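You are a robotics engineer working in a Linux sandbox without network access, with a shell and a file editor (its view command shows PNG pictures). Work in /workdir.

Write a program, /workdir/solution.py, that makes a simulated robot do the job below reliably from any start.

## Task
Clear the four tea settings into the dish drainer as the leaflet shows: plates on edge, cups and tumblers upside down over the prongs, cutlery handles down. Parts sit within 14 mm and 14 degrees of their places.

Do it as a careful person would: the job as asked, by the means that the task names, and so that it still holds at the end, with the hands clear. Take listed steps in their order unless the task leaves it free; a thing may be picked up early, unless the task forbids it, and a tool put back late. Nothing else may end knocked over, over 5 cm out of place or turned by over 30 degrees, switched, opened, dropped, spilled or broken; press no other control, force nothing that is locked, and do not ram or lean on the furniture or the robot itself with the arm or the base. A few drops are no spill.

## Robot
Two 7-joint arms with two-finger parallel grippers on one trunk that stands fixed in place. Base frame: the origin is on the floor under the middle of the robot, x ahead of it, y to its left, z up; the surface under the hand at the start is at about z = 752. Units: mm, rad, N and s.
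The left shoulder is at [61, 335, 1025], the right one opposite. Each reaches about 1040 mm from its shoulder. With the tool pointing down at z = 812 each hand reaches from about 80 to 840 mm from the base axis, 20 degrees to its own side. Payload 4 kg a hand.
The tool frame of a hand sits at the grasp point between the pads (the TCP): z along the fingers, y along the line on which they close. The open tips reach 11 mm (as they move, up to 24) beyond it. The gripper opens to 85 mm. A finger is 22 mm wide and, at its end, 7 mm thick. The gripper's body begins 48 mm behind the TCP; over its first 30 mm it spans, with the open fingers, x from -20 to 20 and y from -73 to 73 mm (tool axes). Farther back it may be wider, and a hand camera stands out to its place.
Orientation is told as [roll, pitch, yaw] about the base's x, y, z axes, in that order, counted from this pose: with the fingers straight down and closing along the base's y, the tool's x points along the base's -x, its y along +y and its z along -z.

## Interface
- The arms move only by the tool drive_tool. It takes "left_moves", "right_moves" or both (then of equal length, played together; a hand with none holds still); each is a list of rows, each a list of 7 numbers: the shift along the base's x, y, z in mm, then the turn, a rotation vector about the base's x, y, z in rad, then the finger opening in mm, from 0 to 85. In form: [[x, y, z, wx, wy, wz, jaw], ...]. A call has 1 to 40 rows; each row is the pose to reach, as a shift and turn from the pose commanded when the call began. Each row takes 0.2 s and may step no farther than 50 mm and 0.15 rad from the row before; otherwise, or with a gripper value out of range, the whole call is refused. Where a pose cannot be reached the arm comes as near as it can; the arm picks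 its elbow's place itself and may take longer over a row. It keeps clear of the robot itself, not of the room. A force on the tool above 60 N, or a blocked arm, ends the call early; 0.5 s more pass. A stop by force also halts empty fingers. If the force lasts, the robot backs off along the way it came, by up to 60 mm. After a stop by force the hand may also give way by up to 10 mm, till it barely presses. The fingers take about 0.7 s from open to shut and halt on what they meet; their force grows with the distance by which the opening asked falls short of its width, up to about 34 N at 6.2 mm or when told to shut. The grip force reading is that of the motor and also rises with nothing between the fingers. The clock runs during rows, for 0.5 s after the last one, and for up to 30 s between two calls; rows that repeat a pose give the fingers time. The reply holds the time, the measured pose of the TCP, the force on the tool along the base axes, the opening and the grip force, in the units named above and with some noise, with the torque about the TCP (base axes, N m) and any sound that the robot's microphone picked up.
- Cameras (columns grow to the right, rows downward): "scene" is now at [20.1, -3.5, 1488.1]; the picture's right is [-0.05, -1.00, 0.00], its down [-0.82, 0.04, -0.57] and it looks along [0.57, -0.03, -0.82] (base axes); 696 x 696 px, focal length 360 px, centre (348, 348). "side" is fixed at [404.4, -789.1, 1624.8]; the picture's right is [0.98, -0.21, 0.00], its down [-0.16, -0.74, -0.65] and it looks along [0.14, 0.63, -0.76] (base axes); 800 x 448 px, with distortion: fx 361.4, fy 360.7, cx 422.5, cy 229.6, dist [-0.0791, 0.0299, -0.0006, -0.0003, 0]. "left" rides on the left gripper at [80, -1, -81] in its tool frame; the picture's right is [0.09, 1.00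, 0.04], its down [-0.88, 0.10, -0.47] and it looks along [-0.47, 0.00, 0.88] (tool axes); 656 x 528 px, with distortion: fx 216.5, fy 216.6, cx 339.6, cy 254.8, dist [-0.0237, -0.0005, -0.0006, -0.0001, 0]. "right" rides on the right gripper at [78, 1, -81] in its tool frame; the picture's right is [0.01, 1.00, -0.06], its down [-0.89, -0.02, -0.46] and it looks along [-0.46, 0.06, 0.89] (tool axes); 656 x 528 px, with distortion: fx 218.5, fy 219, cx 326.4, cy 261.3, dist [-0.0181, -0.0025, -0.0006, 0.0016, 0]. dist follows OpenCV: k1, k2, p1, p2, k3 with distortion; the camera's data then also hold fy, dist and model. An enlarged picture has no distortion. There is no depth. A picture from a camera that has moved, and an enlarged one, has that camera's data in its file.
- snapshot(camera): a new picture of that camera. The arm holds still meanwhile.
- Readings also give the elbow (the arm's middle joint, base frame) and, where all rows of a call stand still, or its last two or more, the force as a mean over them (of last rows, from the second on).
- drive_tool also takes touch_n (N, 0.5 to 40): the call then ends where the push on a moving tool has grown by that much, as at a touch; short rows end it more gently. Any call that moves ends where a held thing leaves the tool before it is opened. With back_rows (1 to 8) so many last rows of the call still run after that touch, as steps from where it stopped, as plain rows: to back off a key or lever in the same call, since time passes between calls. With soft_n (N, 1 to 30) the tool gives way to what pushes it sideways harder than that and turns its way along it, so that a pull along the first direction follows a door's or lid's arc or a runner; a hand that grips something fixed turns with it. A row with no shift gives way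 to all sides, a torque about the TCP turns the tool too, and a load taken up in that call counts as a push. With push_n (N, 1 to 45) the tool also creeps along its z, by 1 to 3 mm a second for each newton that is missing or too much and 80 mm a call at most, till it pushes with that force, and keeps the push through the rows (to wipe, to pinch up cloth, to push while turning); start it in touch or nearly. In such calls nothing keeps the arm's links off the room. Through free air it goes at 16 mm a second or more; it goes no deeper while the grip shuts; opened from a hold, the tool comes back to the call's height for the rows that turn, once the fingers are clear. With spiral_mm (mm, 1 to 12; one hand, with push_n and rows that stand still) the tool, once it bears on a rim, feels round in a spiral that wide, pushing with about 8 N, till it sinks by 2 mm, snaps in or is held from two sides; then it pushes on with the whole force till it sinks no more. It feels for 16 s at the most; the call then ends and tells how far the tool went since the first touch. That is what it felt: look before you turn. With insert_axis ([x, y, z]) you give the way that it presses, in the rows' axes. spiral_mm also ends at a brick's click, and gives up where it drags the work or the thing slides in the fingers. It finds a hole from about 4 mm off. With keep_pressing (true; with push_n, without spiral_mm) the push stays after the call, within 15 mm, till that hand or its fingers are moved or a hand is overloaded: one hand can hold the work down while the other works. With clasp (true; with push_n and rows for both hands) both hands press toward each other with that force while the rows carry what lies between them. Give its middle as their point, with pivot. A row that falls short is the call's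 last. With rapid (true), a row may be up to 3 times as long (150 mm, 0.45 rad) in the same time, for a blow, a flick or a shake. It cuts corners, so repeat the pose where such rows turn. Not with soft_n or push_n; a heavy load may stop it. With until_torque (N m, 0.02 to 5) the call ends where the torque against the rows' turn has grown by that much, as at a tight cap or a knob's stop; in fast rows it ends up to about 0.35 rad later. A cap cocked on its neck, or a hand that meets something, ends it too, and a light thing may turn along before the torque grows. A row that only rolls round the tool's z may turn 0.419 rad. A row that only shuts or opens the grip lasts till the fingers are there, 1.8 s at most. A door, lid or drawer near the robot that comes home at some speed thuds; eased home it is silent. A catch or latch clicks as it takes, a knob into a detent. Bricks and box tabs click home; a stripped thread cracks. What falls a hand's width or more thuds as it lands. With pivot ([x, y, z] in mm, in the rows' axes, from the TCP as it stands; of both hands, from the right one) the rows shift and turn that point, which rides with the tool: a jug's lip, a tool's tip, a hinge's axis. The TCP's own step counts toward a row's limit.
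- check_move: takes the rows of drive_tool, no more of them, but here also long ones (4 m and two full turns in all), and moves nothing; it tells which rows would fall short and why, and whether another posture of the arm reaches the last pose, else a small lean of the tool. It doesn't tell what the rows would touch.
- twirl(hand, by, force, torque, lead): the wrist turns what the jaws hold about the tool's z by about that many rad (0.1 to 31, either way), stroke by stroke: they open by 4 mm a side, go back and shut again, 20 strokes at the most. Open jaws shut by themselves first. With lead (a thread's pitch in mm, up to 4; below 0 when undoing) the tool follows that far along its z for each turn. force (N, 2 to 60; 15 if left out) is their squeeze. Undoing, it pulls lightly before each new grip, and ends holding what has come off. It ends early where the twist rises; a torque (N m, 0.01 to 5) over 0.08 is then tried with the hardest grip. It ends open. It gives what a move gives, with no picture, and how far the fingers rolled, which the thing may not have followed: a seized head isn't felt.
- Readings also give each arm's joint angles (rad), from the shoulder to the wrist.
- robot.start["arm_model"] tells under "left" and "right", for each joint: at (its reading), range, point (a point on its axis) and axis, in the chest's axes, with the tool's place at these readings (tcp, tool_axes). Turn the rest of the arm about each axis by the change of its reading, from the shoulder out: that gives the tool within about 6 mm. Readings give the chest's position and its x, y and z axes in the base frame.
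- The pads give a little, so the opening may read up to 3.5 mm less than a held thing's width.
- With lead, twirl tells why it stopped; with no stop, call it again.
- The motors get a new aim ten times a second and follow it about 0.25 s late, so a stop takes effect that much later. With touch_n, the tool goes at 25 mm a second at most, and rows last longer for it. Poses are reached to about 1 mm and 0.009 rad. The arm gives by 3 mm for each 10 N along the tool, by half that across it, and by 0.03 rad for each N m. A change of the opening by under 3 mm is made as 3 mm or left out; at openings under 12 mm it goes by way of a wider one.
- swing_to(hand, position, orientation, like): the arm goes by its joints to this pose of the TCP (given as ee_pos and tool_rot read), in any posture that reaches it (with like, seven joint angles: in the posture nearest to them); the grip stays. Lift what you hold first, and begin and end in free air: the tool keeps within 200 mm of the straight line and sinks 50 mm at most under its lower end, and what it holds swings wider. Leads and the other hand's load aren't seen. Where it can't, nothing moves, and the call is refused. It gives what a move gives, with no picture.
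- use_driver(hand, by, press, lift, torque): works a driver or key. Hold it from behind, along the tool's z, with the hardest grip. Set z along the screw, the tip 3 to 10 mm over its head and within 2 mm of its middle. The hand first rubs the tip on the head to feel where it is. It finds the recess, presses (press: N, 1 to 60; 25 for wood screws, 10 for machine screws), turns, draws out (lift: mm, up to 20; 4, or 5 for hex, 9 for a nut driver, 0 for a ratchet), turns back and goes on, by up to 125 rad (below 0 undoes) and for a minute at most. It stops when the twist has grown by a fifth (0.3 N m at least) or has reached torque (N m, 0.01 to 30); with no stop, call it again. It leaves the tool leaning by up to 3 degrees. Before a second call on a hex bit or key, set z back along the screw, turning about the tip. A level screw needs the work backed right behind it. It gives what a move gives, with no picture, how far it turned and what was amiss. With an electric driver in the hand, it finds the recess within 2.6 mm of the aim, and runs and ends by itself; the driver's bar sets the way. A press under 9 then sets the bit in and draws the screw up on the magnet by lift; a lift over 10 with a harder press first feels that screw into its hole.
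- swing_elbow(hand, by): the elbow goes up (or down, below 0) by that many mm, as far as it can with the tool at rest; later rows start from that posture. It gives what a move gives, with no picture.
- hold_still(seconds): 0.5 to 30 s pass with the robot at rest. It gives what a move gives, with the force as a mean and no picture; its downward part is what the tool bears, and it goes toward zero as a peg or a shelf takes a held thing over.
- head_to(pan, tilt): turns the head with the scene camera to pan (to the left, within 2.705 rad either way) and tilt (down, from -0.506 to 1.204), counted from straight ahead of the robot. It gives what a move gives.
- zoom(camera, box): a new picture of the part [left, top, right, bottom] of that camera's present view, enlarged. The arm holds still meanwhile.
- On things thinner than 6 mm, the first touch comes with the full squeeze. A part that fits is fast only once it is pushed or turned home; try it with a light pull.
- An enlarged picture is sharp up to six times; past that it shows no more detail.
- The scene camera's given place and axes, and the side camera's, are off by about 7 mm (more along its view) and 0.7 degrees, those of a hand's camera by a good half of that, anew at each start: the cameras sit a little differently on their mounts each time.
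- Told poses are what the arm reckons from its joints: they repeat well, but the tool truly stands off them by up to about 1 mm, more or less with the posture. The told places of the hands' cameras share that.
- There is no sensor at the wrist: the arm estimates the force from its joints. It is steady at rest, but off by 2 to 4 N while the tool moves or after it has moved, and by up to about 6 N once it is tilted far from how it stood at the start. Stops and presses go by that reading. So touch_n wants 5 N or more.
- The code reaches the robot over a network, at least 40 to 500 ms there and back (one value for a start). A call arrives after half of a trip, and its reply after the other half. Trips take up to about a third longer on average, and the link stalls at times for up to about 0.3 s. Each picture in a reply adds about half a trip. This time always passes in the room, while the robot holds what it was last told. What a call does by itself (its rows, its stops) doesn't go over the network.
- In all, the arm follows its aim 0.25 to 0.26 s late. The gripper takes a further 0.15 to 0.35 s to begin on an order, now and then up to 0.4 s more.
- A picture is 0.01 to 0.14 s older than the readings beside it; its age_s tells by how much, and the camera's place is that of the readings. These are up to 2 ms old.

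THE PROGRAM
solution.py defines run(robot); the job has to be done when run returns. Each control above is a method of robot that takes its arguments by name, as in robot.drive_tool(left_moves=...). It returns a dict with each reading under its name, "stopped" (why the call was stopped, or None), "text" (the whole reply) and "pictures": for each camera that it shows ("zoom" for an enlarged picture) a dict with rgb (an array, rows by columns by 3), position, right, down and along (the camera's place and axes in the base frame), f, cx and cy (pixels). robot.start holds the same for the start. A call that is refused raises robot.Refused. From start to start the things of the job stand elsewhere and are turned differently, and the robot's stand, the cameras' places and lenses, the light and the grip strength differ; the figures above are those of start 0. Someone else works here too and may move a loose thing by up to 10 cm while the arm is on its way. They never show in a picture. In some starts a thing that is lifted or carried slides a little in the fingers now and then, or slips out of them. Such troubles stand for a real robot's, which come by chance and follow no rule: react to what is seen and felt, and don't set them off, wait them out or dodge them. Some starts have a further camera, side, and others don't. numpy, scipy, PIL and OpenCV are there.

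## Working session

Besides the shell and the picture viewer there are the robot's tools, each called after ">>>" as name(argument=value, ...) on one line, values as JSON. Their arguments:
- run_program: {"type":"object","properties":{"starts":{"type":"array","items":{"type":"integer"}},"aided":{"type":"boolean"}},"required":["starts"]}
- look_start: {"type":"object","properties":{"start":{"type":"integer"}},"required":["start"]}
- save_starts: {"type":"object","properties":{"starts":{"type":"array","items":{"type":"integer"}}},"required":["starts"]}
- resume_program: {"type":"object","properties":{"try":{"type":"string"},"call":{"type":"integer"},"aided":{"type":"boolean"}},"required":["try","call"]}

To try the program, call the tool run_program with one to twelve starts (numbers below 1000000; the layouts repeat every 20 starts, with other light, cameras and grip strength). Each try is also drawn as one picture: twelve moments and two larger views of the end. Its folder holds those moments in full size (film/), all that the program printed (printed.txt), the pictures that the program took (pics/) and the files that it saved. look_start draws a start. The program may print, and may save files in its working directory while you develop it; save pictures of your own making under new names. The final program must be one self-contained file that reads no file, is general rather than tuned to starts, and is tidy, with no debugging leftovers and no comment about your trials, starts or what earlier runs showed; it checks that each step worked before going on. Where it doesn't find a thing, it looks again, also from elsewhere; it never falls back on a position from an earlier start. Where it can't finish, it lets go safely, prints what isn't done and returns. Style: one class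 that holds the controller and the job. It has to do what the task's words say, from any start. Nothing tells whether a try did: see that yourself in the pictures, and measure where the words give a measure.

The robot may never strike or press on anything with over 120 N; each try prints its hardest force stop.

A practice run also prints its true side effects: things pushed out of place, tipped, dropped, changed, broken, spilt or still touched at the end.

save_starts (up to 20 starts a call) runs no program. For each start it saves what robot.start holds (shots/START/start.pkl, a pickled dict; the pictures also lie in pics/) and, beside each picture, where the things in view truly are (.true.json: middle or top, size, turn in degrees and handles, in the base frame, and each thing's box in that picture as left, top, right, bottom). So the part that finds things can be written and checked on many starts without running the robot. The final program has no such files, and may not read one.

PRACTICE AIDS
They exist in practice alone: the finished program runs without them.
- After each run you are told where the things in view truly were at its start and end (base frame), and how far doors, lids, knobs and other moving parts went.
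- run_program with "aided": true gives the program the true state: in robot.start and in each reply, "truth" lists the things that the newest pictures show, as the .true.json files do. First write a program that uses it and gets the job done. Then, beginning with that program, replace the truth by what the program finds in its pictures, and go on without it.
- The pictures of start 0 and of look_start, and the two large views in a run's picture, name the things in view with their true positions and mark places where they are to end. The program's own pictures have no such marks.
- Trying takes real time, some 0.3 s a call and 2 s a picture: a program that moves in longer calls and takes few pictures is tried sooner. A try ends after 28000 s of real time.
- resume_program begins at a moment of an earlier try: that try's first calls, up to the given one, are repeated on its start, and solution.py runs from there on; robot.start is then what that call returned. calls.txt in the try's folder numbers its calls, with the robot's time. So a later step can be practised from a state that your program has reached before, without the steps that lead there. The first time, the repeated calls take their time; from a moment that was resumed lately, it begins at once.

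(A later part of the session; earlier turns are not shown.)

```bash
cd /workdir && cat src/f_handle.py
```

```text
    # ------------------------------------------------------------- grips and places

    @cache
    def grips(self, kind):
        """The ways to hold a thing: the tool's pose in the thing's frame, the width, the opening and a cost."""
        s, grips = self.scale, []

        def add(style, tips, z, y, width, jaw, cost, **more):
            for flip in (1, -1):
                tool = pose(np.array(tips) - self.tip(width) * z, axes(z, flip * np.cross(y, z)))
                grips.append(Record(style=style, tool=tool, width=width, jaw=jaw, cost=cost, **more))

        if kind in CUTLERY:
            end, width, _ = s * CUTLERY[kind].max(0)
            for roll, tilt, at, depth, jaw in product(range(0, 360, 90), (0, -12, 12, -24, 24),
                                                      (-12, -3, -21, 6, -33, -45), (10, 7.5, 5, 2, -1), (19, 14)):
                _, y, z = (turn(EX, roll * DEG) @ turn(EY, tilt * DEG) @ DOWN).T
                tips = (at, 0, np.interp(at, *CUTLERY[kind].T[::2])) + (depth + 0.5) * z
                add("handle" if depth > 6 else "shallow", tips, z, y, 4 if roll % 180 else 6, jaw,
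                    abs(tilt) / 20 + abs(at + 12) / 15 + (10 - depth) / 3 + (19 - jaw) / 8)
            for roll in range(-60, 61, 20) if kind == "spoon" else ():
                add("bowl", (end - 30, 0, 0), -EX, turn(EX, roll * DEG) @ EZ, 8, 22 + abs(roll) / 6, 3 + abs(roll) / 60)
            for tilt in (0, -15, 15, -30, 30):
                z = turn(EY, tilt * DEG) @ -EX
                for jaw, depth in product((44, 2 * width + 10), (9, -8 if kind == "fork" else 3)):
                    add("head", (end - 21, 0, -2 if kind == "fork" else 2.5) + depth * z, z, EY, 2 * width, jaw,
                        abs(tilt) / 15 + (44 - jaw) / 10 + (9 - depth) / 3)
        elif kind in VESSELS:
            (mouth, height), foot = s * np.array(ROUND[kind].mouth), s * ROUND[kind].foot[0]
            ends = (("mouth", height - 13, mouth + 0.3, 0), ("foot", 15, foot + 1.3, 180))
            for (style, level, radius, flip), spin, tilt in product(ends, range(0, 180, 15), range(-90, 91, 15)):
                y = heading(spin * DEG)
                z = turn(y, (flip + tilt) * DEG) @ -EZ
                if (kind == "tumbler" or 45 <= spin <= 135) and (style == "mouth" or abs(tilt) <= 45):
                    for play, depth in ((20, 10), (20, 5), (12, 10), (7, 5)):
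                        add(style, level * EZ + depth * z, z, y, 2 * radius, 2 * radius + play,
                            min((tilt / 25) ** 2, 3) + (20 - play) / 8 + (10 - depth) / 3)
        else:
            for spin in np.arange(0, 360, 10) * DEG:
                out = heading(spin)
                y, z = self.brim_axes(out, BRIM_SLOPE)
                add("brim", self.pinch_point(out) + self.tip(4) * z, z, y, 4, 18, 0.0)
                for tilt, jaw in ((45 * DEG, 22), (60 * DEG, 22), (72 * DEG, 34), (84 * DEG, 34)):
                    y, z = self.brim_axes(out, tilt)
                    depth = (15.5 - 10 * np.cos(tilt)) / np.sin(tilt) + self.tip(4) - self.tip(jaw)
                    add("rim", s * (74.7 * out + 17 * EZ) - (jaw / 2 - 2) * y + depth * z, z, y, 4, jaw,
                        (tilt / DEG - 52) ** 2 / 500, out=out, tilt=tilt)
        return grips

    @staticmethod
    def brim_axes(out, tilt):
        """For fingers that come at a plate's rim at this tilt: the way to the lower one and the way they point."""
        return np.sin(tilt) * out - np.cos(tilt) * EZ, -np.cos(tilt) * out - np.sin(tilt) * EZ

    def pinch_point(self, out, short=0.0):
        """Where the TCP is on a plate whose brim lies flat between the pads."""
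        y, z = self.brim_axes(out, BRIM_SLOPE)
        return 9.3 * EZ + 13.1 * y - (self.scale * 74.7 + 13.3 + short) * z

    def places(self, kind, spins=(0,)):
        """The poses in which a thing is to end, for each of its four places and each turn about its axis."""
        s = self.scale
        if kind in CUTLERY:
            spots = [(u - OFFSET_IN_HOLE, HOLE_V[kind], HOLE_FLOOR + CUTLERY[kind][-1, 0]) for u in HOLE_U]
            rotation = axes(-EX, EZ)
        elif kind == "plate":
            spots, rotation = [(u - 9.3, SLOT_V, SLOT_Z) for u in SLOT_U], axes(EX, EZ)
        else:
            spots, rotation = [(PRONG_U[kind], v, RACK_FLOOR + ROUND[kind].mouth[1]) for v in PRONG_V], axes(-EZ, EX)
        return self.rack @ pose(s * np.array(spots)[:, None], rotation @ turn(EZ, spins))

    def free_places(self, kind):
        return sorted({0, 1, 2, 3} - {thing.place for thing in self.things if thing.kind == kind})

    def free_place(self, hand, kind):
        """The place to fill next: holes from the hand's own side, slots from the left, prongs from the far end."""
        return self.free_places(kind)[-1 if hand == "right" and kind in CUTLERY else 0]

    def placing_ways(self, hand, thing, grip, width, least=2.0):
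        """The ways down to the next free place for a thing held like this, and their costs."""
        kind = thing.kind
        spins = np.arange(0, 360, 10) * DEG if kind in ("plate", "tumbler") else np.zeros(1)
        tools = self.places(kind, spins)[self.free_place(hand, kind)] @ inverse(grip)
        depth = self.scale * (HOLE_TOP - HOLE_FLOOR if kind in CUTLERY else 78 if kind == "plate"
                              else PRONG_TOP[kind] - RACK_FLOOR)
        heights = (depth + (60 if kind in VESSELS else 85), depth + 12, 0)
        ways = np.stack([moved(tools, height * EZ) for height in heights], 1)
        gaps = self.hand_gap(hand, tools, width + 9, self.solids(thing))
        lean = np.arccos(np.clip(-tools[:, 2, 2], -1, 1))
        costs = np.maximum(0, 10 - gaps) / 3 + 2 * lean ** 2
        return ways, np.where((gaps > least) & (lean < 55 * DEG), costs, np.inf)

    # ------------------------------------------------------------------ picking up

    def plan_pick(self, hand, thing):
        grips = self.grips(thing.kind)
        grips = [grip for grip in grips if (thing.pose @ grip.tool)[2, 2] < -0.6
                 and (grip.style != "rim" or thing.pose[2, 2] > 0.8)]
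        if not grips:
            return None
        tools = thing.pose @ np.array([grip.tool for grip in grips])
        near = tools @ pose((0, 0, -42 if thing.kind in VESSELS else -26))
        costs = [grip.cost for grip in grips] + 4 * (1 + tools[:, 2, 2]) * (thing.kind != "plate")
        jaws, solids = np.array([grip.jaw for grip in grips]), self.solids(thing)
        support = [solid for solid in solids if self.gap(thing.pose[None, :3, 3], 0, [solid]) < 1]
        others = [solid for solid in solids if not any(solid is part for part in support)]
        for jaw in set(jaws):
            same = jaws == jaw
            gaps = np.minimum(*(self.hand_gap(hand, poses[same], jaw, others) for poses in (tools, near)))
            touching = (gaps < 1) | (self.hand_gap(hand, tools[same], jaw, support) < 0)
            wanted = 1 if thing.kind in CUTLERY else 14
            costs[same] += np.where(touching, np.inf, np.maximum(0, wanted - gaps) / 3)
        if thing.kind in CUTLERY:
            between_tips = carry(tools, list(product((-10, 0, 10), range(-8, 9, 4), [self.tip(4) - 3])))
            costs[self.gap(between_tips, 2.5, self.rack_solids()) < 0] = np.inf
        if thing.kind == "cup":
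            placing = self.placing_ways(hand, thing, inverse(tools) @ thing.pose, grips[0].width)[1]
            costs += np.minimum(placing, 6) * [grip.style == "foot" for grip in grips]
        lifted = moved(tools, np.array([self.lift(thing, grip)[-1] for grip in grips]))
        plan = self.choose(hand, np.stack([moved(near, 55 * EZ), near, tools, lifted], 1), costs)
        if plan:
            plan.grip = grips[plan.index]
        return plan

    def pick(self, thing):
        """Picks a thing up and returns the hand that holds it."""
        hand = thing.picker or self.nearer_hand(self.middle(thing))
        for again in (False, True):
            plan = self.plan_pick(hand, thing) or self.plan_pick(OTHER[hand], thing)
            if not plan and thing.last is not None:
                self.forget(thing)
            hand = required(plan, f"no hand gets at a {thing.kind}").hand
            change = difference(self.aim[hand], plan.way[0])
            if not again or length(change[:3]) > 25 or length(change[3:]) > 0.3:
                self.empty(hand)
                self.travel(plan)
                self.drive(hand, self.aim[hand])
                self.check_place(hand, thing)
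        grip = plan.grip
        self.log("pick", hand, grip.style, "cost %.1f" % plan.cost, "z", plan.way[2][:3, 2], "jaw %.0f" % grip.jaw, plan.q)  # DEBUG
        self.grip(hand, grip.jaw, rest=0)
        self.drive(hand, thing.pose @ grip.tool @ inverse(plan.way[2]) @ plan.way[1], stride=25, rest=1)
        self.check_place(hand, thing)
        target = thing.pose @ grip.tool
        if length(target[:3, 3] - plan.way[2][:3, 3]) > 12 or not self.descend(hand, target):
            self.drive(hand, *plan.way[1::-1])
            raise RuntimeError(f"the fingers did not get round a {thing.kind}")
        if grip.style == "shallow":
            self.drive(hand, moved(target, -7 * EZ), stride=2, touch_n=7)
            self.drive(hand, moved(self.tool(hand), 0.7 * EZ))
        width = self.grip(hand, 0)
        self.log("gripped %.1f" % width, "want %.1f" % grip.width, self.state[hand + "_force"])  # DEBUG
        if width < grip.width - 4 or width < 2 or (grip.style != "rim" and width > grip.width + 4):
            self.grip(hand, grip.jaw)
            self.drive(hand, *plan.way[1::-1])
            self.forget(thing)
            raise RuntimeError(f"the grip missed a {thing.kind}")
        tool = self.aim[hand]
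        rising = moved(tool, np.array(self.lift(thing, grip)))
        thing.width, thing.flat, thing.place, self.held[hand] = grip.width, grip.style == "bowl", None, thing
        thing.grip = (self.pinched_head(thing.kind, grip.tool[1, 0]) if thing.flat
                      else self.pinched_brim(grip) if grip.style == "rim" else inverse(tool) @ thing.pose)
        self.drive(hand, *rising[:-1], stride=12)
        self.drive(hand, rising[-1], stride=30)
        return hand

    def check_place(self, hand, thing):
        """Looks at a thing that the hand is about to take, and at its neighbours."""
        known = [other for other in self.things if other.pose is not None]
        cameras = [hand] + ["scene"] * self.is_in_drainer(thing)
        self.review([self.look(camera, self.middle(thing), 130 if thing.kind == "plate" else 90)
                     for camera in cameras], thing)
        for other in known:
            if other.pose is None:
                raise RuntimeError(f"a {other.kind} is no longer where it was")

    def descend(self, hand, *targets):
        """Goes gently through poses; tells whether the tool got to the last one before it touched anything."""
        self.drive(hand, *targets, stride=5, touch_n=8)
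        return length(self.tool(hand)[:3, 3] - targets[-1][:3, 3]) < 2.8

    @staticmethod
    def lift(thing, grip):
        """The shifts that lift a thing; a lying plate first rises about its far side till it is between the pads."""
        shifts = [4 * EZ]
        if grip.style == "rim":
            shifts = [125 * (np.sin(a) * EZ + (np.cos(a) - 1) * thing.pose[:3, :3] @ grip.out)
                      for a in np.linspace(0, grip.tilt - 20 * DEG, 5)[1:]]
        return shifts + [shifts[-1] + 12 * EZ, shifts[-1] + 95 * EZ]

    def pinched_brim(self, grip):
        """The pose in the tool frame into which the pads turn a plate that they take by its rim."""
        z = self.brim_axes(grip.out, BRIM_SLOPE)[1]
        return inverse(pose(self.pinch_point(grip.out, -10 * (grip.tilt > 80 * DEG)), axes(z, grip.tool[:3, 0])))

    def pinched_head(self, kind, way_round=1.0):
        """The pose in the tool frame of a piece of cutlery whose head lies flat between the pads."""
        z = turn(EY, -BOWL_SLOPE) @ -EX
        tcp = (self.scale * CUTLERY[kind][-1, 0] - 19) * EX + (11 - self.tip(8)) * z
        return inverse(pose(tcp, axes(z, way_round * EY)))

    def look_at(self, thing, *cameras):
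        return [self.look(camera, self.middle(thing), 70 if thing.kind in VESSELS else 100) for camera in cameras]

    def measure_grip(self, hand, cameras):
        """The pose in the tool frame in which the cameras and the head show the held thing."""
        thing = self.held[hand]
        kind, expected = thing.kind, thing.pose
        pads = self.tool(hand) @ pose((0, 0, self.tip(thing.width) - 9))
        depths = range(-36 if kind in VESSELS else -8, 13, 4)
        changes = product(range(-10, 11, 5), [0], depths, (-0.08, 0, 0.08), np.arange(-14, 15) * 5 * DEG, [0])
        slid = pads @ nudged(np.eye(4), np.array(list(changes))) @ inverse(pads) @ expected
        turns, trust = (0.016, 0.06, 0.015), 0.15
        if thing.flat:
            slid, trust = pads @ pose(rotation=turn(EZ, [[0], [np.pi]])) @ inverse(pads) @ slid, 0.04
        elif thing.last is not None and kind != "plate":
            rolls = np.arange(0, 360, 30 if kind in CUTLERY else 180) * DEG
            slid = self.rolled(kind, slid[:, None], rolls, (inverse(expected) @ pads)[0, 3])
            turns, trust = (0.06, 0.06, 0.06), 0.04
        self.refit(self.look_at(thing, *cameras, "scene"), thing,
                   self.freedom(kind, expected, (2.5, 0.6, 2.5), turns, pads), slid, trust)
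        return inverse(self.tool(hand)) @ self.nearest_twin(kind, thing.pose, expected)

    def check_grip(self, hand, *cameras):
        """Corrects how a held thing sits in the fingers; a large slide spoils the plan that was made for it."""
        thing = self.held[hand]
        # A slide has to show against a second background too.
        for aside in (0, 12):
            self.drive(hand, moved(self.aim[hand], aside * (EZ - self.rack[:3, 0])))
            grip = self.measure_grip(hand, cameras)
            change = difference(thing.grip, grip)
            if length(change[:3]) < 7 and length(change[3:]) < 7 * DEG:
                break
        thing.grip, thing.pose = grip, self.tool(hand) @ grip
        required(length(change[:3]) < 22 and length(change[3:]) < 15 * DEG, f"a {thing.kind} has slid in the fingers")

    # ---------------------------------------------------------------- handing over

    def receiving_grips(self, giver):
        """Up to three grips for the other hand that keep clear of the giver, each with its plan for the place."""
        thing, taker = self.held[giver], OTHER[giver]
        balls = self.hand_balls(giver, thing.width + 14)
        giving = carry(inverse(thing.grip), balls[:, :3])
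        clear, offers, chosen = [], [], []
        for grip in self.grips(thing.kind):
            if grip.style in ("head", "foot") and grip.jaw > grip.width + 15:
                own = self.hand_balls(taker, grip.jaw)
                apart = length(carry(grip.tool, own[:, :3])[:, None] - giving, axis=2) - own[:, 3:] - balls[:, 3]
                if apart.min() > 3:
                    clear.append(Record(**dict(vars(grip), cost=grip.cost + max(0, 16 - apart.min()) / 6)))
        clear = sorted(clear, key=lambda grip: grip.cost)[:160]
        for grip in clear:
            ways, costs = self.placing_ways(taker, thing, inverse(grip.tool), grip.width)
            offers += [(grip, way, cost + grip.cost) for way, cost in zip(ways, costs) if np.isfinite(cost)]
        while offers and len(chosen) < 3:
            grips, ways, costs = zip(*offers)
            plan = self.choose(taker, ways, costs, effort=0.0)
            if not plan:
                break
            chosen.append((grips[plan.index], plan))
            offers = [offer for offer in offers if offer[0] is not grips[plan.index]]
        return chosen or [(grip, Record(cost=0.0, q=self.joints(taker))) for grip in clear[:3]]

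    def meeting_at(self, spot, giver, grip, placing):
        """The best way for both hands to meet over a spot, as low as they can, with the taker in this grip."""
        thing, taker = self.held[giver], OTHER[giver]
        giving, back = inverse(thing.grip), pose((0, 0, -70))
        tools = {giver: np.array([giving, giving @ back]), taker: np.array([grip.tool @ back, grip.tool])}
        across = SIDE[giver] * (grip.tool[:3, 2] - giving[:3, 2])
        centre = pose(self.scale * middle_of(thing.kind), axes(across, giving[:3, 1]))
        yaw, tilt, roll = np.transpose(list(product((0, -25 * SIDE[giver]), (0, -25, 25), range(0, 360, 30)))) * DEG
        poses = pose(spot + 150 * EZ, turn(EZ, yaw) @ turn(EX, tilt) @ turn(EY, roll) @ axes(EY, EX)) @ inverse(centre)
        solids, low = self.solids(), np.ones(len(poses), bool)
        for rise in (0, 40, 40, 35, 35):
            poses[low, 2, 3] += rise
            gaps = [self.hand_gap(hand, poses[low, None] @ tools[hand], 70, solids).min(1) for hand in HANDS]
            low[low] = np.min(gaps + [self.gap(poses[low, None, :3, 3], 60, solids)], 0) < 35
        poses, postures = poses[~low], {}
        sideways = np.abs((poses @ giving)[:, :3, 1] @ unit(spot + 200 * EZ - self.lens["scene"]["position"]))
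        costs = placing.cost + (poses[:, 2, 3] - spot[2] - 150) / 70
        costs += 8 * np.maximum(0, 0.5 - sideways) * (thing.kind in CUTLERY)
        for hand in HANDS:
            postures[hand], more = self.best_postures(hand, poses[:, None] @ tools[hand], 1.0)
            costs += more
        costs += 0.6 * np.abs(postures[taker] - placing.q).max(1)
        costs += np.where(self.gap_between_arms(giver, postures[giver], postures[taker], 45) < 60, np.inf, 0)
        return [Record(cost=costs[k], grip=grip,
                       plans={hand: Record(hand=hand, way=poses[k] @ tools[hand], q=postures[hand][k])
                              for hand in HANDS})
                for k in np.argsort(costs)[:1] if np.isfinite(costs[k])]

    def plan_meeting(self, giver):
        """Plans a hand-over, beside the drainer if that can be: what falls between its pegs can't be got out."""
        offers, meetings = self.receiving_grips(giver), []
        for order, (u, v) in enumerate(((335, 30), (320, -60), (250, -60), (0, -60))):
            spot = carry(self.rack, (-SIDE[giver] * u, v, 0))
            meetings += [meeting for offer in offers for meeting in self.meeting_at(spot, giver, *offer)]
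            if any(meeting.cost < 7 + 2 * order for meeting in meetings):
                break
        if not meetings:
            raise RuntimeError(f"a {self.held[giver].kind} can't be passed to the other hand")
        return min(meetings, key=lambda meeting: meeting.cost + self.variety * self.random.random())

    def hand_over(self, giver):
        """Passes the held thing to the other hand, which takes it by the end that is to be on top."""
        thing, taker = self.held[giver], OTHER[giver]
        meeting = self.plan_meeting(giver)
        grip = meeting.grip
        self.log("meet cost %.1f" % meeting.cost, carry(inverse(self.rack), meeting.plans[taker].way[1][:3, 3]).round(), meeting.plans[giver].q, meeting.plans[taker].q)  # DEBUG
        self.empty(taker)
        self.travel(meeting.plans[giver])
        self.travel(meeting.plans[taker], alone=True)
        self.drive(taker, self.aim[taker])
        self.check_grip(giver, giver, taker)
        target = self.nearest_twin(thing.kind, thing.pose, meeting.plans[taker].way[1] @ inverse(grip.tool)) @ grip.tool
        self.drive(taker, target @ pose((0, 0, -36)), jaw=grip.jaw, stride=12)
        reached = self.descend(taker, target)
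        width = self.grip(taker, 0) if reached else 0
        self.log("taken %.1f" % width, "want %.1f" % grip.width, self.state[taker + "_force"], self.state[giver + "_force"])  # DEBUG
        if abs(width - grip.width) > 4:
            self.grip(taker, grip.jaw)
            self.drive(taker, meeting.plans[taker].way[0])
            raise RuntimeError(f"the {taker} hand did not get hold of a {thing.kind}")
        self.held[giver], self.held[taker] = None, thing
        thing.grip, thing.width = inverse(self.tool(taker)) @ thing.pose, grip.width
        thing.last, thing.flat = None, False
        self.grip(giver, self.opening(giver) + 14)
        self.drive(giver, self.aim[giver] @ pose((0, 0, -70)), stride=25)
        return taker

    @staticmethod
    def nearest_twin(kind, frame, other):
        """A thing's pose; for one that is round all over, turned about its axis to be nearest to another."""
        return pose(frame[:3, 3], axes(frame[:3, 2], other[:3, 0])) if kind in ("plate", "tumbler") else frame
```

```bash
cd /workdir && cat src/e_find.py; sed -n 1,140p src/a_head.py
```

```text
    # ------------------------------------------------------------ finding the things

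    def freedom(self, kind, frame, shifts, turns, pivot=None):
        """The shifts and turns open to a thing at this pose: about a pivot, or else its middle and the base's axes."""
        pivot = pose(carry(frame, self.scale * middle_of(kind))) if pivot is None else pivot
        return Record(pivot=inverse(frame) @ pivot, spread=np.r_[shifts, turns])

    def candidates(self, views, thing, poses, count, apart=18.0):
        """The best few of many rough poses that lie so far apart, each fitted to the views."""
        self.mask(views, thing)
        kind, poses = thing.kind, poses.reshape(-1, 4, 4)
        if not len(poses):
            return []
        scores = self.scores(views, kind, poses, 2.0 if kind in CUTLERY else 3.0)
        marks = carry(poses, [(-20, 0, 0), (20, 0, 0)] if kind in CUTLERY else [(0, 0, 0), (0, 0, 40)])
        found = []
        while len(found) < count and scores.max() > 0.15:
            best = np.argmax(scores)
            freedom = self.freedom(kind, poses[best], (4, 4, 0), (0, 0, 0.07))
            found.append(self.fit(views, kind, poses[best], freedom, 2))
            scores[length(marks - marks[best], axis=2).max(1) < apart] = 0
        return found

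    def likelihood(self, kind, poses):
        """Is nil for poses inside other things, and less for cutlery on its side, which any wire resembles."""
        core = 10 * EX if kind in CUTLERY else self.scale * middle_of(kind)
        room = self.gap(carry(poses, core[None]) + 3 * EZ, 0, self.solids())
        return (room > 12 * (kind in VESSELS)) * (1 - 0.15 * (kind in CUTLERY) * poses[:, 2, 1] ** 2)

    def assign(self, views, things, found, least=FOUND):
        """Gives the things the free candidate poses that match best, each hiding what it covers from the next."""
        while True:
            offers = []
            for thing in {thing.kind: thing for thing in things if thing.pose is None and found[thing.kind]}.values():
                self.mask(views, thing)
                poses = np.array(found[thing.kind])
                scores = self.match(views, thing.kind, poses, 1.2).score * self.likelihood(thing.kind, poses)
                offers.append((scores.max(), thing, poses[np.argmax(scores)]))
            score, thing, place = max(offers, key=lambda offer: offer[0], default=(0, None, None))
            if score < least:
                return
            thing.pose, thing.votes = place, 0.0
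            if thing.kind == "cup":
                self.spot_handle(views, thing)
            if thing.last is None:
                self.first_finds.append(copy(thing))
            self.report("found", thing, score)  # DEBUG

    def forget(self, thing):
        thing.last, thing.pose, thing.place, thing.picker = self.middle(thing), None, None, None

    def unseen(self, kinds):
        return [thing for thing in self.things if thing.kind in kinds and thing.pose is None and thing.last is None]

    def look_from_above(self, hand, target, distance, margin, sight=(0.0, -0.1)):
        """A view of a target from a hand that has gone over it, by choice without hiding it from the head."""
        self.empty(hand)
        hinge = np.cross(target - self.arm[hand].points[0], EZ)
        options = list(product((0, 15, 30, 45), (0, 70), range(0, 360, 20)))
        ways = np.array([self.viewpoint(hand, target, distance + more,
                                        turn(hinge, lean * DEG) @ turn(EZ, spin * DEG) @ DOWN, sight)
                         for lean, more, spin in options])
        beam = self.ring(pose(target, axes(self.lens["scene"]["position"] - target, EY)), 0, 20, 0, 600)
        costs = np.array(options) @ [0.06, 0.03, 0] + (self.hand_gap(hand, ways, 85, [beam]) < 0)
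        free = self.hand_gap(hand, ways, 85, self.solids()) > 35
        self.travel(required(self.choose(hand, ways[:, None], np.where(free, costs, np.inf)),
                             f"the {hand} hand can't get over the place to be looked at"))
        self.drive(hand, self.aim[hand], rest=3)
        return self.look(hand, target, margin)

    @staticmethod
    def nearer_hand(point):
        return "left" if point[1] > 0 else "right"

    def refit(self, views, thing, freedom, others=None, trust=0.06):
        """Moves a thing to the best match near its pose or other rough ones, if that is good; returns the score."""
        self.mask(views, thing)
        fitted = [self.fit(views, thing.kind, [thing.pose] * (1 if others is None else 4), freedom)]
        if others is not None:
            others = others.reshape(-1, 4, 4)
            seeds = others[np.argsort(-self.scores(views, thing.kind, others, 1.5))[:5]]
            fitted.append(self.fit(views, thing.kind, seeds, freedom, 1.5))
        scores = self.match(views, thing.kind, np.array(fitted)).score - trust * np.arange(len(fitted))
        old = thing.pose  # DEBUG
        if scores.max() > FOUND:
            thing.pose = fitted[np.argmax(scores)]
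            if thing.kind == "cup":
                self.spot_handle(views, thing)
        self.report("refit" if others is None else "FIT", thing, scores.max(), "d", difference(old @ pose(middle_of(thing.kind)), thing.pose @ pose(middle_of(thing.kind))) / [1, 1, 1, DEG, DEG, DEG], *([] if others is None else [np.argmax(scores)] + ["%.2f" % self.match([v], thing.kind, thing.pose[None]).score[0] for v in views]))  # DEBUG
        return scores.max()

    def review(self, views, target):
        """Corrects the places of the target and of the things in good view near it; forgets those that are gone."""
        near = [thing for thing in self.things if self.is_waiting(thing) and thing is not target
                and length(self.middle(thing) - views[0].pose[:3, 3]) < (380 if thing.kind in ROUND else 330)]
        for thing in near + [target] * (target.pose is not None):
            self.mask(views, thing)
            if thing is target or self.match(views, thing.kind, thing.pose[None]).shown[0] > 0.7:
                spin = 0.05 * (thing.kind in CUTLERY or abs(thing.pose[2, 2]) < 0.9)
                score = self.refit(views, thing, self.freedom(thing.kind, thing.pose, (5, 5, 0), (0, 0, spin)))
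                half_hidden = thing.kind in CUTLERY and thing.pose[2, 0] > 0.8
                if score <= (FOUND if thing is target and not half_hidden else HINTED):
                    self.forget(thing)

    def find_crockery(self):
        """Finds the plates, cups and tumblers that stand on either side of the drainer."""
        views, found = [self.survey(2)], {kind: [] for kind in ROUND}
        for side, thing in product((-1, 1), {thing.kind: thing for thing in self.unseen(ROUND)}.values()):
            places = self.grid(self.rack @ pose((side * 440, 0, 0)), 230, 310, 5)
            found[thing.kind] += self.candidates(views, thing, pose(places), 7)
        self.assign(views, self.unseen(ROUND), found, HINTED)

    def find_cutlery(self, plate):
        """Looks closely at a plate for the pieces of cutlery that have not been seen yet."""
        centre = self.middle(plate)
        hand = self.nearer_hand(centre)
        view = self.look_from_above(hand, centre, 210, 85)
        self.review([self.look(hand, centre + SIDE[hand] * 80 * EY, 190)], plate)
        if plate.pose is None:
            return
        spins = plate.pose @ pose(rotation=turn(EZ, np.arange(0, 360, 3) * DEG))[:, None]
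        offsets = np.array(list(product(np.arange(-12, 13, 4), np.arange(-40, 41, 2.5), [0])))
        pieces = list({thing.kind: thing for thing in self.unseen(CUTLERY)}.values())
        found = {piece.kind: self.candidates([view], piece, spins @ pose(
            offsets + self.scale * HEIGHT_ON_PLATE[piece.kind] * EZ, turn(EY, 2 * DEG)), 4, 7) for piece in pieces}
        self.assign([view], pieces, found)

    def excerpt(self, survey, spot, thing):
        """The part of a survey round a spot, made ready for the search for a thing."""
        size = 2 * survey.rgb.shape[0] // 3
        corner = np.clip(self.project(survey, spot) - size / 2, 0, np.subtract(survey.rgb.shape[1::-1], size))
        left, top = corner.astype(int)
        view, part = copy(survey), np.s_[top:top + size, left:left + size]
        view.rgb, view.centre = survey.rgb[part], survey.centre - (left, top)
        self.prepare(view)
        if thing.last is not None:
            self.mark_changes(view, self.first_survey.rgb[part], thing.kind)
        return view

    def mark_changes(self, view, before, kind):
        """Takes out of a view's maps what looks as it did at first, but for where such things were then."""
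        now, before = (cv2.GaussianBlur(rgb.astype(np.float32), (0, 0), 1.8) for rgb in (view.rgb, before))
        exposure = np.median((now[::8, ::8] + 1) / (before[::8, ::8] + 1), (0, 1))
        now, before = np.log(now + 30), np.log(before * exposure + 30)
        shade = ndimage.median_filter((now - before)[4::8, 4::8], (13, 13, 1))
        before += cv2.resize(shade, before.shape[1::-1]) * (kind in CUTLERY)
        change = np.maximum(now - cv2.dilate(before, None), cv2.erode(before, None) - now).max(2)
        unchanged = np.clip(2 - change / 0.05, 0, 1).astype(np.float32)
        for thing in self.first_finds:
            if (thing.kind in CUTLERY) == (kind in CUTLERY):
                self.cover(view, unchanged, thing, 3)
        change = 1 - cv2.erode(unchanged, np.ones((7, 7)))
        view.maps.update({kind: view.maps[kind] * change, "edges": view.maps["edges"] * change[..., None],
                          "unchanged": 1 - change})

    def resting_poses(self, view, kind, places):
        """Rough poses of a thing that has come to rest at one of these places, where the view shows its colour."""
        fallen, stowed = "unchanged" in view.maps, self.places(kind)[self.free_places(kind), 0]
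        stowed = stowed[length(stowed[:, :2, 3] - places.mean((0, 1))[:2], axis=1) < 190]
        if kind in CUTLERY:
            ways_up = turn(EY, (-0.25, 0, 0.25))[:, None] @ turn(EX, (0, np.pi)) if fallen else np.eye(3)
            spins = turn(EZ, np.arange(2, 360, 5) * DEG)[:, None, None]
            rests = pose(HEIGHT_ASTRAY * EZ, spins @ ways_up).reshape(-1, 4, 4)
            probes, slack = np.outer((-50, -30, -10, 10, 30), EX), 4
        else:
            radius, height = self.scale * np.array(ROUND[kind].mouth)
            tilts = np.arange(90, 0, -90 if not fallen else -30 if kind in VESSELS else -10) * DEG
            tilted = pose(np.outer(radius * np.sin(tilts) + height / 2 * np.cos(tilts), EZ), turn(EY, tilts))
            spins = pose(rotation=turn(EZ, np.arange(0, 360, 10) * DEG))[:, None]
            rests = np.r_[pose(np.outer((0,) if kind in VESSELS else (0, 33, 66, 100), EZ)),
                          (spins @ tilted @ pose(-height / 2 * EZ)).reshape(-1, 4, 4)]
            probes, slack = middle_of(kind) + 0.7 * radius * heading(np.arange(4) * 90 * DEG), 24
        size = self.pixels_across(view, places.mean((0, 1)), slack)
        colour = cv2.dilate(view.maps[kind] * (view.clear > 5e3), np.ones((size, size)))
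        poses = [moved(rest, places[np.mean([self.sample(view, colour, places + probe)
                                             for probe in carry(rest, probes)], 0) > 0.7]) for rest in rests]
        return np.concatenate(poses + [self.loose_poses(kind, place) for place in stowed])

    def rolled(self, kind, poses, angle, at=0.0):
        """Poses turned about their x axes: through a vessel's middle, or through cutlery so far along it."""
        centre = pose(self.scale * (np.interp(at, *CUTLERY[kind].T[::2]) * EZ if kind in CUTLERY else middle_of(kind)))
        return poses @ centre @ pose(rotation=turn(EX, angle)) @ inverse(centre)

    def settle(self, views, kind, roughs):
        """For each way up, the pose that fits the last three views best of those that look like the rough ones."""
        centre = pose(self.scale * middle_of(kind))
        middle = (roughs[0] @ centre)[:3, 3]
        sight = pose(middle, axes(views[0].pose[:3, 3] - middle, roughs[0, :3, 0]))
        spread = np.array((16, 2.5, 25, 0.08, 0.25, 0.05) if kind in CUTLERY else (4, 4, 30, 0.2, 0.2, 0.1))
        if kind in CUTLERY:
            roughs = np.r_[roughs, roughs @ pose(rotation=turn(EZ, np.pi))]
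        for roll in range(0, 360, 90 if kind in CUTLERY else 180):
            poses = self.rolled(kind, roughs, roll * DEG)
            for reach in (1.0, 0.5):
                changes = sight @ nudged(np.eye(4), reach * spread * self.random.normal(size=(GUESSES, 6)))
                poses = np.r_[poses, changes @ inverse(sight) @ self.random.choice(poses, GUESSES)]
                poses = poses[np.argsort(-self.scores(views[-3:], kind, poses, 1 + 2 * reach))[:150]]
            yield self.fit(views[-3:], kind, poses[:20], Record(pivot=centre, spread=SETTLING), 2)

    def search_in(self, views, thing, spot):
        """Looks closely, from three sides, at what resembles a thing most in the first view round a spot."""
        kind, places, finds = thing.kind, self.grid(pose(spot), 132, 132, 4), []
        self.mask(views, thing)
        found = np.array(self.candidates(views[:1], thing, self.resting_poses(views[0], kind, places), 12))
        promise = self.match(views, kind, found, 1.5).score if len(found) else np.zeros(1)
        self.log("SEARCH", kind, self.nview, promise * 100)  # DEBUG
        while promise.max() > HINTED and len(finds) < 3 and all(score < SURE for score, _, _ in finds):
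            rough = found[np.argmax(promise)]
            near = length(found[:, :3, 3] - rough[:3, 3], axis=1) < 40
            target = carry(rough, self.scale * middle_of(kind))
            close = [self.look_from_above(self.nearer_hand(target), target, 210, 115, sight) for sight in SIGHTS]
            self.review(close, thing)
            self.mask(views + close, thing)
            poses = list(self.settle(views + close, kind, found[near & (promise > 0.75 * promise.max())]))
            finds.append((self.match(views + close, kind, np.array(poses), 1.2).score.max(), views + close, poses))
            self.log("  examined", self.nview, target, 100 * self.match(views + close, kind, np.array(poses), 1.2).score)  # DEBUG
            promise[near] = 0
        for _, seen_in, poses in sorted(finds, key=lambda find: -find[0]):
            self.assign(seen_in, [thing], {kind: poses}, FOUND if kind in CUTLERY and thing.last is not None else SURE)

    def search_around(self, views, thing, spot):
        self.search_in([self.look_from_above(self.nearer_hand(spot), spot + 20 * EZ, 240, 160)] + views, thing, spot)

    def search(self, thing):
        """Looks for a thing at its likely places and then all over the table, from the head and from a hand."""
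        survey = self.survey(4)
        likely = [self.middle(plate) for plate in self.things if plate.kind == "plate" and self.is_waiting(plate)]
        spots = [spot for spot in self.grid(self.rack @ pose((0, 80, 0)), 500, 200, 200).reshape(-1, 3)
                 if self.gap(spot[None] + 30 * EZ, 0, self.furniture) > 20]
        if thing.last is not None:
            likely, spots = [thing.last], sorted(spots, key=lambda spot: length(spot - thing.last))
        ways = (self.search_in, self.search_around)
        for way, spot in (*product(ways, likely), *product(ways, spots)):
            spot = np.r_[spot[:2], self.table]
            self.attempt(way, [self.excerpt(survey, spot, thing)], thing, spot)
            if thing.pose is not None:
                return
        thing.tries += TRIES // 3
        if thing.kind in ROUND:
            thing.last = None
        raise RuntimeError(f"a {thing.kind} is nowhere to be seen")

    @staticmethod
    def is_waiting(thing):
        return thing.pose is not None and thing.place is None

    def is_in_drainer(self, thing):
        return bool(np.all(np.abs(carry(inverse(self.rack), self.middle(thing)))[:2] < self.scale * TRAY[1, :2]))

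    def check_drainer(self, hand):
        """Looks whether the drainer still stands where it did, and follows it with its load if it does not."""
        drainer = Record(kind="drainer", pose=self.rack)
        corners = carry(self.rack, list(product(*TRAY.T)))
        views = [self.look("scene", corners, 100)]
        self.mask(views, drainer)
        before = self.match(views, "drainer", self.rack[None], 2.0)
        self.log("  drainer %.2f %.2f" % (before.score[0], before.shown[0]))  # DEBUG
        if before.score[0] > SURE:
            return
        views.append(self.look(hand, corners, 100))
        changes = product(*[np.arange(-108, 109, 4)] * 2, [0], [0], [0], np.arange(-24, 25, 2) * DEG)
        found = self.candidates(views, drainer, nudged(self.rack, np.array(list(changes))), 3)
        scores = self.match(views, "drainer", np.array([self.rack] + found)).score
        self.log("  drainer search", scores * 100)  # DEBUG
        if scores.max() > max(FOUND, scores[0] + 0.2):
            shift = found[np.argmax(scores) - 1] @ inverse(self.rack)
            self.rack = shift @ self.rack
            for thing in self.things:
                if thing.place is not None:
                    thing.pose = shift @ thing.pose
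            raise RuntimeError("the drainer has been moved")

    def take_bearings(self):
        """Finds the drainer and the things, and sets the head's camera right by what the hands saw."""
        for hand in HANDS:
            self.park(hand)
        self.calibrate()
        self.find_leaflet()
        self.first_survey = self.survey(4)
        self.find_crockery()
        rough = [(thing, self.middle(thing)) for thing in self.things if thing.pose is not None]
        for plate in self.things:
            if plate.kind == "plate" and plate.pose is not None:
                self.find_cutlery(plate)
        pairs = [(point, self.middle(thing)) for thing, point in rough
                 if thing.pose is not None and 0 < length(self.middle(thing) - point) < 20]
        self.adjust_head(*zip(*pairs, *[(hole, hole) for hole in carry(self.rack, self.scale * self.holes())]))
"""Clears four tea settings into the dish drainer with two arms.

Lengths are in mm and angles in rad; poses are 4 x 4 matrices in the base frame.
Sizes of the crockery and the drainer are nominal and are multiplied by the scale
measured on the cutlery block. The drainer's own frame lies on the table under its
middle, with u to the right, v away from the robot and z up.
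"""
from copy import copy
from functools import cache
from itertools import islice, product
from types import SimpleNamespace as Record

import cv2
import numpy as np
from scipy import ndimage
from scipy.optimize import least_squares
from scipy.spatial.transform import Rotation

HANDS = ("left", "right")
OTHER = {"left": "right", "right": "left"}
SIDE = {"left": 1.0, "right": -1.0}
EX, EY, EZ = np.eye(3)
DOWN = np.diag([-1.0, 1.0, -1.0])
DEG = np.pi / 180
STRIDE, TWIST = 45.0, 0.13
CAMERA_DOUBT = {"scene": (8.0, 0.014), "left": (4.0, 0.007), "right": (4.0, 0.007)}

ROUGH_TABLE = 752.0
HOLE_U = (-177.0, -133.0, -89.0, -45.0)
HOLE_V = {"fork": -61.1, "spoon": -108.9}
HOLE_RADIUS, HOLE_TOP, HOLE_FLOOR = 8.6, 67.7, 10.0
TRAY = np.array([(-210.0, -143.0, 0.0), (210.0, 143.0, 3.0)])
BLOCK = np.array([(-197.0, -128.0, 0.0), (-26.0, -42.0, HOLE_TOP)])
SLOT_U = (-174.0, -126.4, -78.6, -31.0)
SLOT_V, SLOT_Z, PEG_TOP = 53.2, 90.0, 95.6
PRONG_U = {"tumbler": 48.0, "cup": 138.6}
PRONG_TOP = {"tumbler": 57.0, "cup": 44.0}
PRONG_V = (100.5, 34.0, -33.0, -100.0)
RACK_FLOOR = 10.0

# Crockery: origin under the foot, z to the mouth, x to the handle; circles are (radius, z).
ROUND = {"plate": Record(mouth=(74.5, 16.3), foot=(42.0, 0.0), rings=((70.8, 16.9), (64.7, 16.2))),
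         "cup": Record(mouth=(25.1, 53.8), foot=(23.5, 2.0), rings=((23.0, 53.4),)),
         "tumbler": Record(mouth=(23.3, 77.4), foot=(20.8, 2.0), rings=((21.9, 76.8),))}
HANDLE = np.array([(26, 0, 42.7), (30, 0, 42.9), (34.5, 0, 43), (38.5, 0, 41.3), (40.5, 0, 37), (40.5, 0, 31),
                   (40.5, 0, 26), (38.5, 0, 21), (33.5, 0, 17.8), (29.5, 0, 16.8), (25.5, 0, 15.8)])
# A ring that shows white from above and blue from beneath: radius, both heights, least sine of the view's slope.
WHITE_RING = {"plate": (67.7, 16.5, 13.5, 0.5), "cup": (13.0, 53.8, 0.0, 0.35)}
BRIM_SLOPE = 16.5 * DEG
VESSELS = ("cup", "tumbler")

# Cutlery: origin in the middle, x to the head, z to the hollow side; rows are (x, half width, z).
CUTLERY = {"fork": np.array([(-67.3, 0, -4.9), (-66, 2.7, -5), (-63, 3.9, -5.2), (-54, 3.8, -5.7), (-42, 3.4, -4.8),
                             (-29, 2.8, -3.1), (-4, 1.9, -0.6), (8, 1.9, 0.1), (12, 2.8, 0), (20, 6.3, -0.8),
                             (26, 8, -2.6), (32, 8.5, -4.9), (36, 8.4, -5.7), (42, 8.2, -6.1), (48, 8, -4.8),
                             (58, 7.8, 0.6), (67.3, 7.4, 7)]),
           "spoon": np.array([(-59.2, 0, -5), (-58.2, 2.6, -5.1), (-55.7, 3.7, -5.4), (-46, 3.6, -5.5),
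                              (-26, 2.9, -2.7), (-2, 2, 2.8), (13, 1.8, 5.6), (19.7, 2.6, 5.1), (24.3, 7, 4),
                              (30.3, 10.8, 3.4), (38.3, 12.1, 3.2), (46.3, 10.9, 3.5), (53.3, 7.8, 4.1),
                              (57.8, 3.6, 4.7), (59.2, 0, 4.8)])}
# Lines past the ends and beside the neck, along which the edges of a wire would go on but not those of cutlery.
BLANKS = {"fork": (((-70, 3.6, -5), (-100, 3.6, -5)), ((70, 7.4, 7), (95, 7.4, 7)), ((70, 3, 7), (95, 3, 7)),
                   ((-30, 8.2, -3), (10, 8.2, -1))),
          "spoon": (((-62, 3.4, -5), (-92, 3.4, -5)), ((62, 3.4, 5), (77, 3.4, 5)), ((-15, 11.5, 1), (15, 11.5, 3)))}
# Only the few edges that run across a slim piece tell where it lies lengthwise, so they count for more.
CROSSWISE_WEIGHT = 3.0
# The back of the spoon's bowl is what this map makes of the unit sphere below z = -0.6.
BOWL = np.array([(23.8, 0, 0, 40.3), (0, 14.8, 0, 0), (0.3, 0, 19.5, 15.3), (0, 0, 0, 1)])
BOWL_SLOPE = 8 * DEG
HEIGHT_ON_PLATE = {"fork": 21.3, "spoon": 19.7}
HEIGHT_ASTRAY = 15.0
OFFSET_IN_HOLE = 3.3
PLAY_IN_HOLE = {"fork": 5.0, "spoon": 0.6}
LEAN_IN_HOLE = {"fork": 6.0 * DEG, "spoon": 3.5 * DEG}

LEAFLET_STEPS = (("spoon", "fork"), ("plate",), ("cup", "tumbler"))
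KINDS = sum(LEAFLET_STEPS, ())
SEATED_MM, SEATED_RAD = 12.0, 12.5 * DEG
# Pictures tell the roll of a slim, shiny piece only roughly, so it counts for less.
ROLL_TRUST = {"fork": 0.6, "spoon": 0.4}
HINTED, FOUND, SURE = 0.25, 0.36, 0.48
SIGHTS = ((0.0, -0.65), (0.55, -0.15), (-0.55, -0.15))
GUESSES, SETTLING = 10000, np.array([6, 3, 3, 0.1, 0.15, 0.08])
PARKING = ((400, 360), (370, 480), (270, 600), (130, 680))
TRIES = 15


def unit(v):
    v = np.asarray(v, float)
    return v / np.maximum(np.linalg.norm(v, axis=-1, keepdims=True), 1e-9)


def turn(axis, angle):
    """Rotation matrices about one axis, for one angle or many."""
    x, y, z = unit(axis)
    k = np.array([[0, -z, y], [z, 0, -x], [-y, x, 0]])
    angle = np.asarray(angle, float)[..., None, None]
    return np.eye(3) + np.sin(angle) * k + (1 - np.cos(angle)) * (k @ k)


def pose(position=(0, 0, 0), rotation=np.eye(3)):
    """One pose, or many from rows of positions and rotations."""
    matrix = np.zeros(np.broadcast_shapes(np.shape(position)[:-1], np.shape(rotation)[:-2]) + (4, 4))
    matrix[..., :3, :3], matrix[..., :3, 3], matrix[..., 3, 3] = rotation, position, 1
    return matrix


def axes(z, x):
    """The rotation with this z axis and an x axis as near to x as can be."""
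    z = unit(z)
    y = unit(np.cross(z, x))
    return np.column_stack([np.cross(y, z), y, z])


def moved(poses, shift):
    return pose(poses[..., :3, 3] + shift, poses[..., :3, :3])


def carry(poses, points):
    """Points given in the frame of each pose, in the outer frame."""
    points = np.asarray(points, float)
    if points.ndim == 1:
        return poses[..., :3, :3] @ points + poses[..., :3, 3]
    return points @ np.swapaxes(poses[..., :3, :3], -1, -2) + poses[..., None, :3, 3]


def difference(start, end):
    """The shift and the rotation vector that lead from one pose to the other."""
    twist = Rotation.from_matrix(end[:3, :3] @ start[:3, :3].T).as_rotvec()
    return np.r_[end[:3, 3] - start[:3, 3], twist]


def nudged(start, change):
    """The inverse of difference."""
    rotation = Rotation.from_rotvec(change[..., 3:]).as_matrix()
    return pose(start[..., :3, 3] + change[..., :3], rotation @ start[..., :3, :3])


def heading(angle):
    return np.stack([np.cos(angle), np.sin(angle), np.zeros_like(angle)], -1)
```

```bash
cd /workdir && cat dev/sw.py; cat dev/debug.py; cat dev/mkresume.py; awk '$0 ~ /./' runs/040_start10/calls.txt | sed -n 60,200p | cut -c1-110
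```

```text
# python3 dev/sw.py COLS run:n[r] ...   (r = raw)
import sys; sys.path.insert(0,'/workdir/dev')
from off import *
cols=int(sys.argv[1]); ims=[]; run=None
for a in sys.argv[2:]:
    if ':' in a: run,a=a.split(':'); run=run.replace('s','_start')
    d,v=load(run,int(a.rstrip('r')))
    im=np.ascontiguousarray(np.clip(v.rgb*1.25,0,255).astype(np.uint8)) if a.endswith('r') else show(d,v,mask=False)
    im=cv2.resize(im,(660,530)); cv2.putText(im,run[9:]+':'+a+' '+v.camera,(5,20),0,.7,(255,255,0),2); ims.append(im)
w=min(660,1800//cols); save(tile(ims,cols,w,w*530//660))

    def log(self, *words):
        if not hasattr(self, "logfile"):
            self.logfile = open("log.txt", "w"); np.set_printoptions(precision=1, suppress=True, linewidth=200)
        print("%4.0f" % self.state["clock"], *words, file=self.logfile, flush=True)
        if str(words[0]).startswith("====="):
            import pickle
            with open("states.pkl", "ab") as f:
                pickle.dump({k: x for k, x in vars(self).items() if k not in ("robot", "logfile", "state", "seen", "first_survey", "lens", "take_bearings", "inspect")} | {"clock": self.state["clock"]}, f)

    def true_pose(self, kind, near):
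        best = None
        for t in getattr(self, "seen", []):
            if kind in t["name"]:
                d = length(np.array(t["centre"]) - near)
                if d < 60 and (best is None or d < best[0]): best = (d, t)

    def report(self, what, thing, score, *more):
        c = carry(thing.pose, self.scale * (middle_of(thing.kind) + [10.2 * (thing.kind == "cup"), 0, 1.1 * (thing.kind == "plate")]))
        t = self.true_pose(thing.kind, c)
        tilt = np.arccos(np.clip(thing.pose[2, 2], -1, 1)) / DEG
        yaw = np.arctan2(thing.pose[1, 0], thing.pose[0, 0]) / DEG
        self.log("  v%d" % getattr(self, "nview", 0), what, thing.kind, "%.2f" % score, c.round(), "y%.0f t%.0f" % (yaw, tilt),
                 *(("| err", c - t["centre"], "y%.0f t%s" % (t["yaw"], t.get("tilt", 0)), {k: v for k, v in t.items() if k not in ("name", "centre", "size", "yaw", "tilt", "box", "foot_top_z", "handles")} or "", unit(np.array(t["centre"]) - t["handles"][0]) / DEG - thing.pose[:3, 0] / DEG if thing.kind in CUTLERY and "handles" in t else "") if t else ()), *more)

    def keep_view(self, camera, picture):
        import pickle
        self.nview = getattr(self, "nview", 0) + 1
        with open("views.pkl", "ab") as f:
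            pickle.dump(dict(n=self.nview, camera=camera, picture={k: v for k, v in picture.items() if k != "rgb"}, truth=self.seen,
                             state={k: v for k, v in self.state.items() if k not in ("pictures", "truth", "text", "arm_model")},
                             things=self.things, held=self.held, rack=self.rack, scale=self.scale, table=self.table, grey=self.grey,
                             err=self.camera_error, furniture=self.furniture, mount=self.mount), f)

    def trouble(self, trouble):
        if self.state["clock"] > getattr(self, "limit", 3300): raise ValueError("practice time is up")


_print = print
def print(*a, **k):
    if not a or str(a[0]) != "Trouble:": _print(*a, **k)


def run(robot):
    import traceback
    if robot.start["clock"] > 1:
        import pickle, glob
        d = Dishwasher.__new__(Dishwasher)
        vars(d).update(pickle.load(open(min(glob.glob("/workdir/dev/res/*.pkl"), key=lambda p: abs(float(p.split("/")[-1][:-4]) - robot.start["clock"])), "rb")))
        d.robot, d.state = robot, dict(robot.start)
        d.aim = {h: d.tool(h) for h in HANDS}; d.jaw = {h: 0.0 if d.held[h] else min(85.0, max(0.0, d.opening(h))) for h in HANDS}
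        d.take_bearings = lambda: None; d.nview = 0
        if any(t.tries == 99 for t in d.things): d.inspect = lambda *a: None; d.limit = d.state["clock"] + 450
    else:
        d = Dishwasher(robot)
    try:
    except Exception:
        d.log(traceback.format_exc()); print(traceback.format_exc()[-600:])
# python3 mkresume.py 032s43:247[:all] ... -> dev/res/<clock>.pkl ; prints try and call. The time is that of a '=====' log line (runs>=032), else the state of the next view is used.
from off import *
import re,os
def make(a,edit=None):
    run,t,*more=a.split(':'); run=run.replace('s','_start'); t=float(t)
    C=[(int(re.match(r'\d+',l)[0]),float(l.split()[1]),l.split()[-1]) for l in open(f'/workdir/runs/{run}/calls.txt')]
    k=max(i for i,c in enumerate(C) if c[1]<t+.55); nz=sum(c[2]=='zoom' for c in C[:k+1])
    d,_=load(run,min(nz+1,len(records(run)[0]))); first(d,run)
    if os.path.exists(f'/workdir/runs/{run}/states.pkl'):
        with open(f'/workdir/runs/{run}/states.pkl','rb') as f:
            while True:
                try: S=pickle.load(f)
                except EOFError: break
                if abs(S['clock']-t)<.6: vars(d).update(S)
    for th in d.things:
        th.tries=min(th.tries,1); vars(th).setdefault('flat',False)
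        if not more and th.place is None and th.pose is not None and not d.is_in_drainer(th) and th.last is None and not d.holder(th): th.tries=99
    if edit: edit(d,run)
    S={k:x for k,x in vars(d).items() if k not in('robot','log','state','aim','jaw','seen')}
    pickle.dump(S,open('res/%.0f.pkl'%C[k][1],'wb')); print(run,C[k],[(th.kind,th.pose is None) for th in d.things if th.place is None and th.tries<99][:4])
if __name__=='__main__':
    for a in sys.argv[1:]: make(a)
60 94.1 s zoom
61 99.7 s swing_to
62 101.0 s drive_tool
63 101.1 s zoom
64 101.2 s zoom
65 105.1 s drive_tool
66 105.9 s drive_tool
67 105.9 s zoom
68 108.3 s drive_tool
69 109.7 s drive_tool
70 109.7 s zoom
71 111.8 s drive_tool
72 113.2 s drive_tool
73 114.2 s drive_tool
74 115.3 s drive_tool
75 119.8 s drive_tool
76 124.6 s drive_tool
77 126.1 s drive_tool
78 126.9 s drive_tool
79 127.0 s zoom
80 127.0 s zoom
81 127.2 s zoom
82 129.6 s drive_tool
83 131.8 s drive_tool
84 133.1 s drive_tool
85 134.5 s drive_tool
86 135.7 s drive_tool
87 138.5 s drive_tool
88 139.7 s drive_tool
89 140.4 s drive_tool
90 140.5 s zoom
91 140.6 s zoom
92 141.2 s zoom
93 142.1 s drive_tool
94 145.2 s drive_tool
95 148.0 s drive_tool
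96 148.7 s drive_tool
97 149.9 s drive_tool
98 150.9 s drive_tool
99 151.6 s drive_tool
100 153.2 s drive_tool
101 154.6 s drive_tool
102 154.7 s zoom
103 154.8 s zoom
104 160.3 s drive_tool
105 161.0 s drive_tool
106 161.1 s zoom
107 163.4 s drive_tool
108 164.8 s drive_tool
109 164.9 s zoom
110 166.9 s drive_tool
111 168.3 s drive_tool
112 169.2 s drive_tool
113 170.4 s drive_tool
114 176.2 s drive_tool
115 179.0 s drive_tool
116 179.7 s drive_tool
117 180.5 s drive_tool
118 180.6 s zoom
119 180.7 s zoom
120 180.8 s zoom
121 183.2 s drive_tool
122 185.4 s drive_tool
123 187.0 s drive_tool
124 188.3 s drive_tool
125 189.7 s drive_tool
126 193.2 s drive_tool
127 195.1 s drive_tool
128 195.9 s drive_tool
129 196.0 s zoom
130 196.1 s zoom
131 196.7 s zoom
132 197.6 s drive_tool
133 200.7 s drive_tool
134 203.7 s drive_tool
135 204.4 s drive_tool
136 205.8 s drive_tool
137 206.7 s drive_tool
138 208.3 s drive_tool
139 209.9 s drive_tool
140 211.3 s drive_tool
141 211.3 s zoom
142 211.4 s zoom
143 217.8 s drive_tool
144 218.6 s drive_tool
145 218.7 s zoom
146 220.9 s drive_tool
147 222.3 s drive_tool
148 222.3 s zoom
149 224.4 s drive_tool
150 225.8 s drive_tool
151 226.9 s drive_tool
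152 228.2 s drive_tool
153 231.2 s drive_tool
154 233.8 s hold_still
155 236.2 s drive_tool
156 241.4 s swing_to
157 241.4 s zoom
158 241.6 s zoom
159 241.7 s zoom
160 241.8 s zoom
161 241.9 s zoom
162 242.1 s zoom
163 242.2 s zoom
164 242.3 s zoom
165 246.6 s drive_tool
166 247.9 s drive_tool
167 248.0 s zoom
168 249.5 s drive_tool
169 250.9 s drive_tool
170 251.0 s zoom
171 254.1 s drive_tool
172 255.4 s drive_tool
173 255.5 s zoom
174 262.7 s drive_tool
175 265.3 s drive_tool
176 265.4 s zoom
177 265.5 s zoom
178 265.7 s zoom
179 265.8 s zoom
180 265.9 s zoom
181 266.1 s zoom
182 266.2 s zoom
183 266.3 s zoom
184 271.9 s drive_tool
185 273.2 s drive_tool
186 273.3 s zoom
187 275.0 s drive_tool
188 276.3 s drive_tool
189 276.4 s zoom
190 279.5 s drive_tool
191 280.9 s drive_tool
192 280.9 s zoom
193 288.2 s drive_tool
194 290.4 s drive_tool
195 290.5 s zoom
196 290.6 s zoom
197 290.8 s zoom
198 290.9 s zoom
199 291.0 s zoom
200 291.1 s zoom
```

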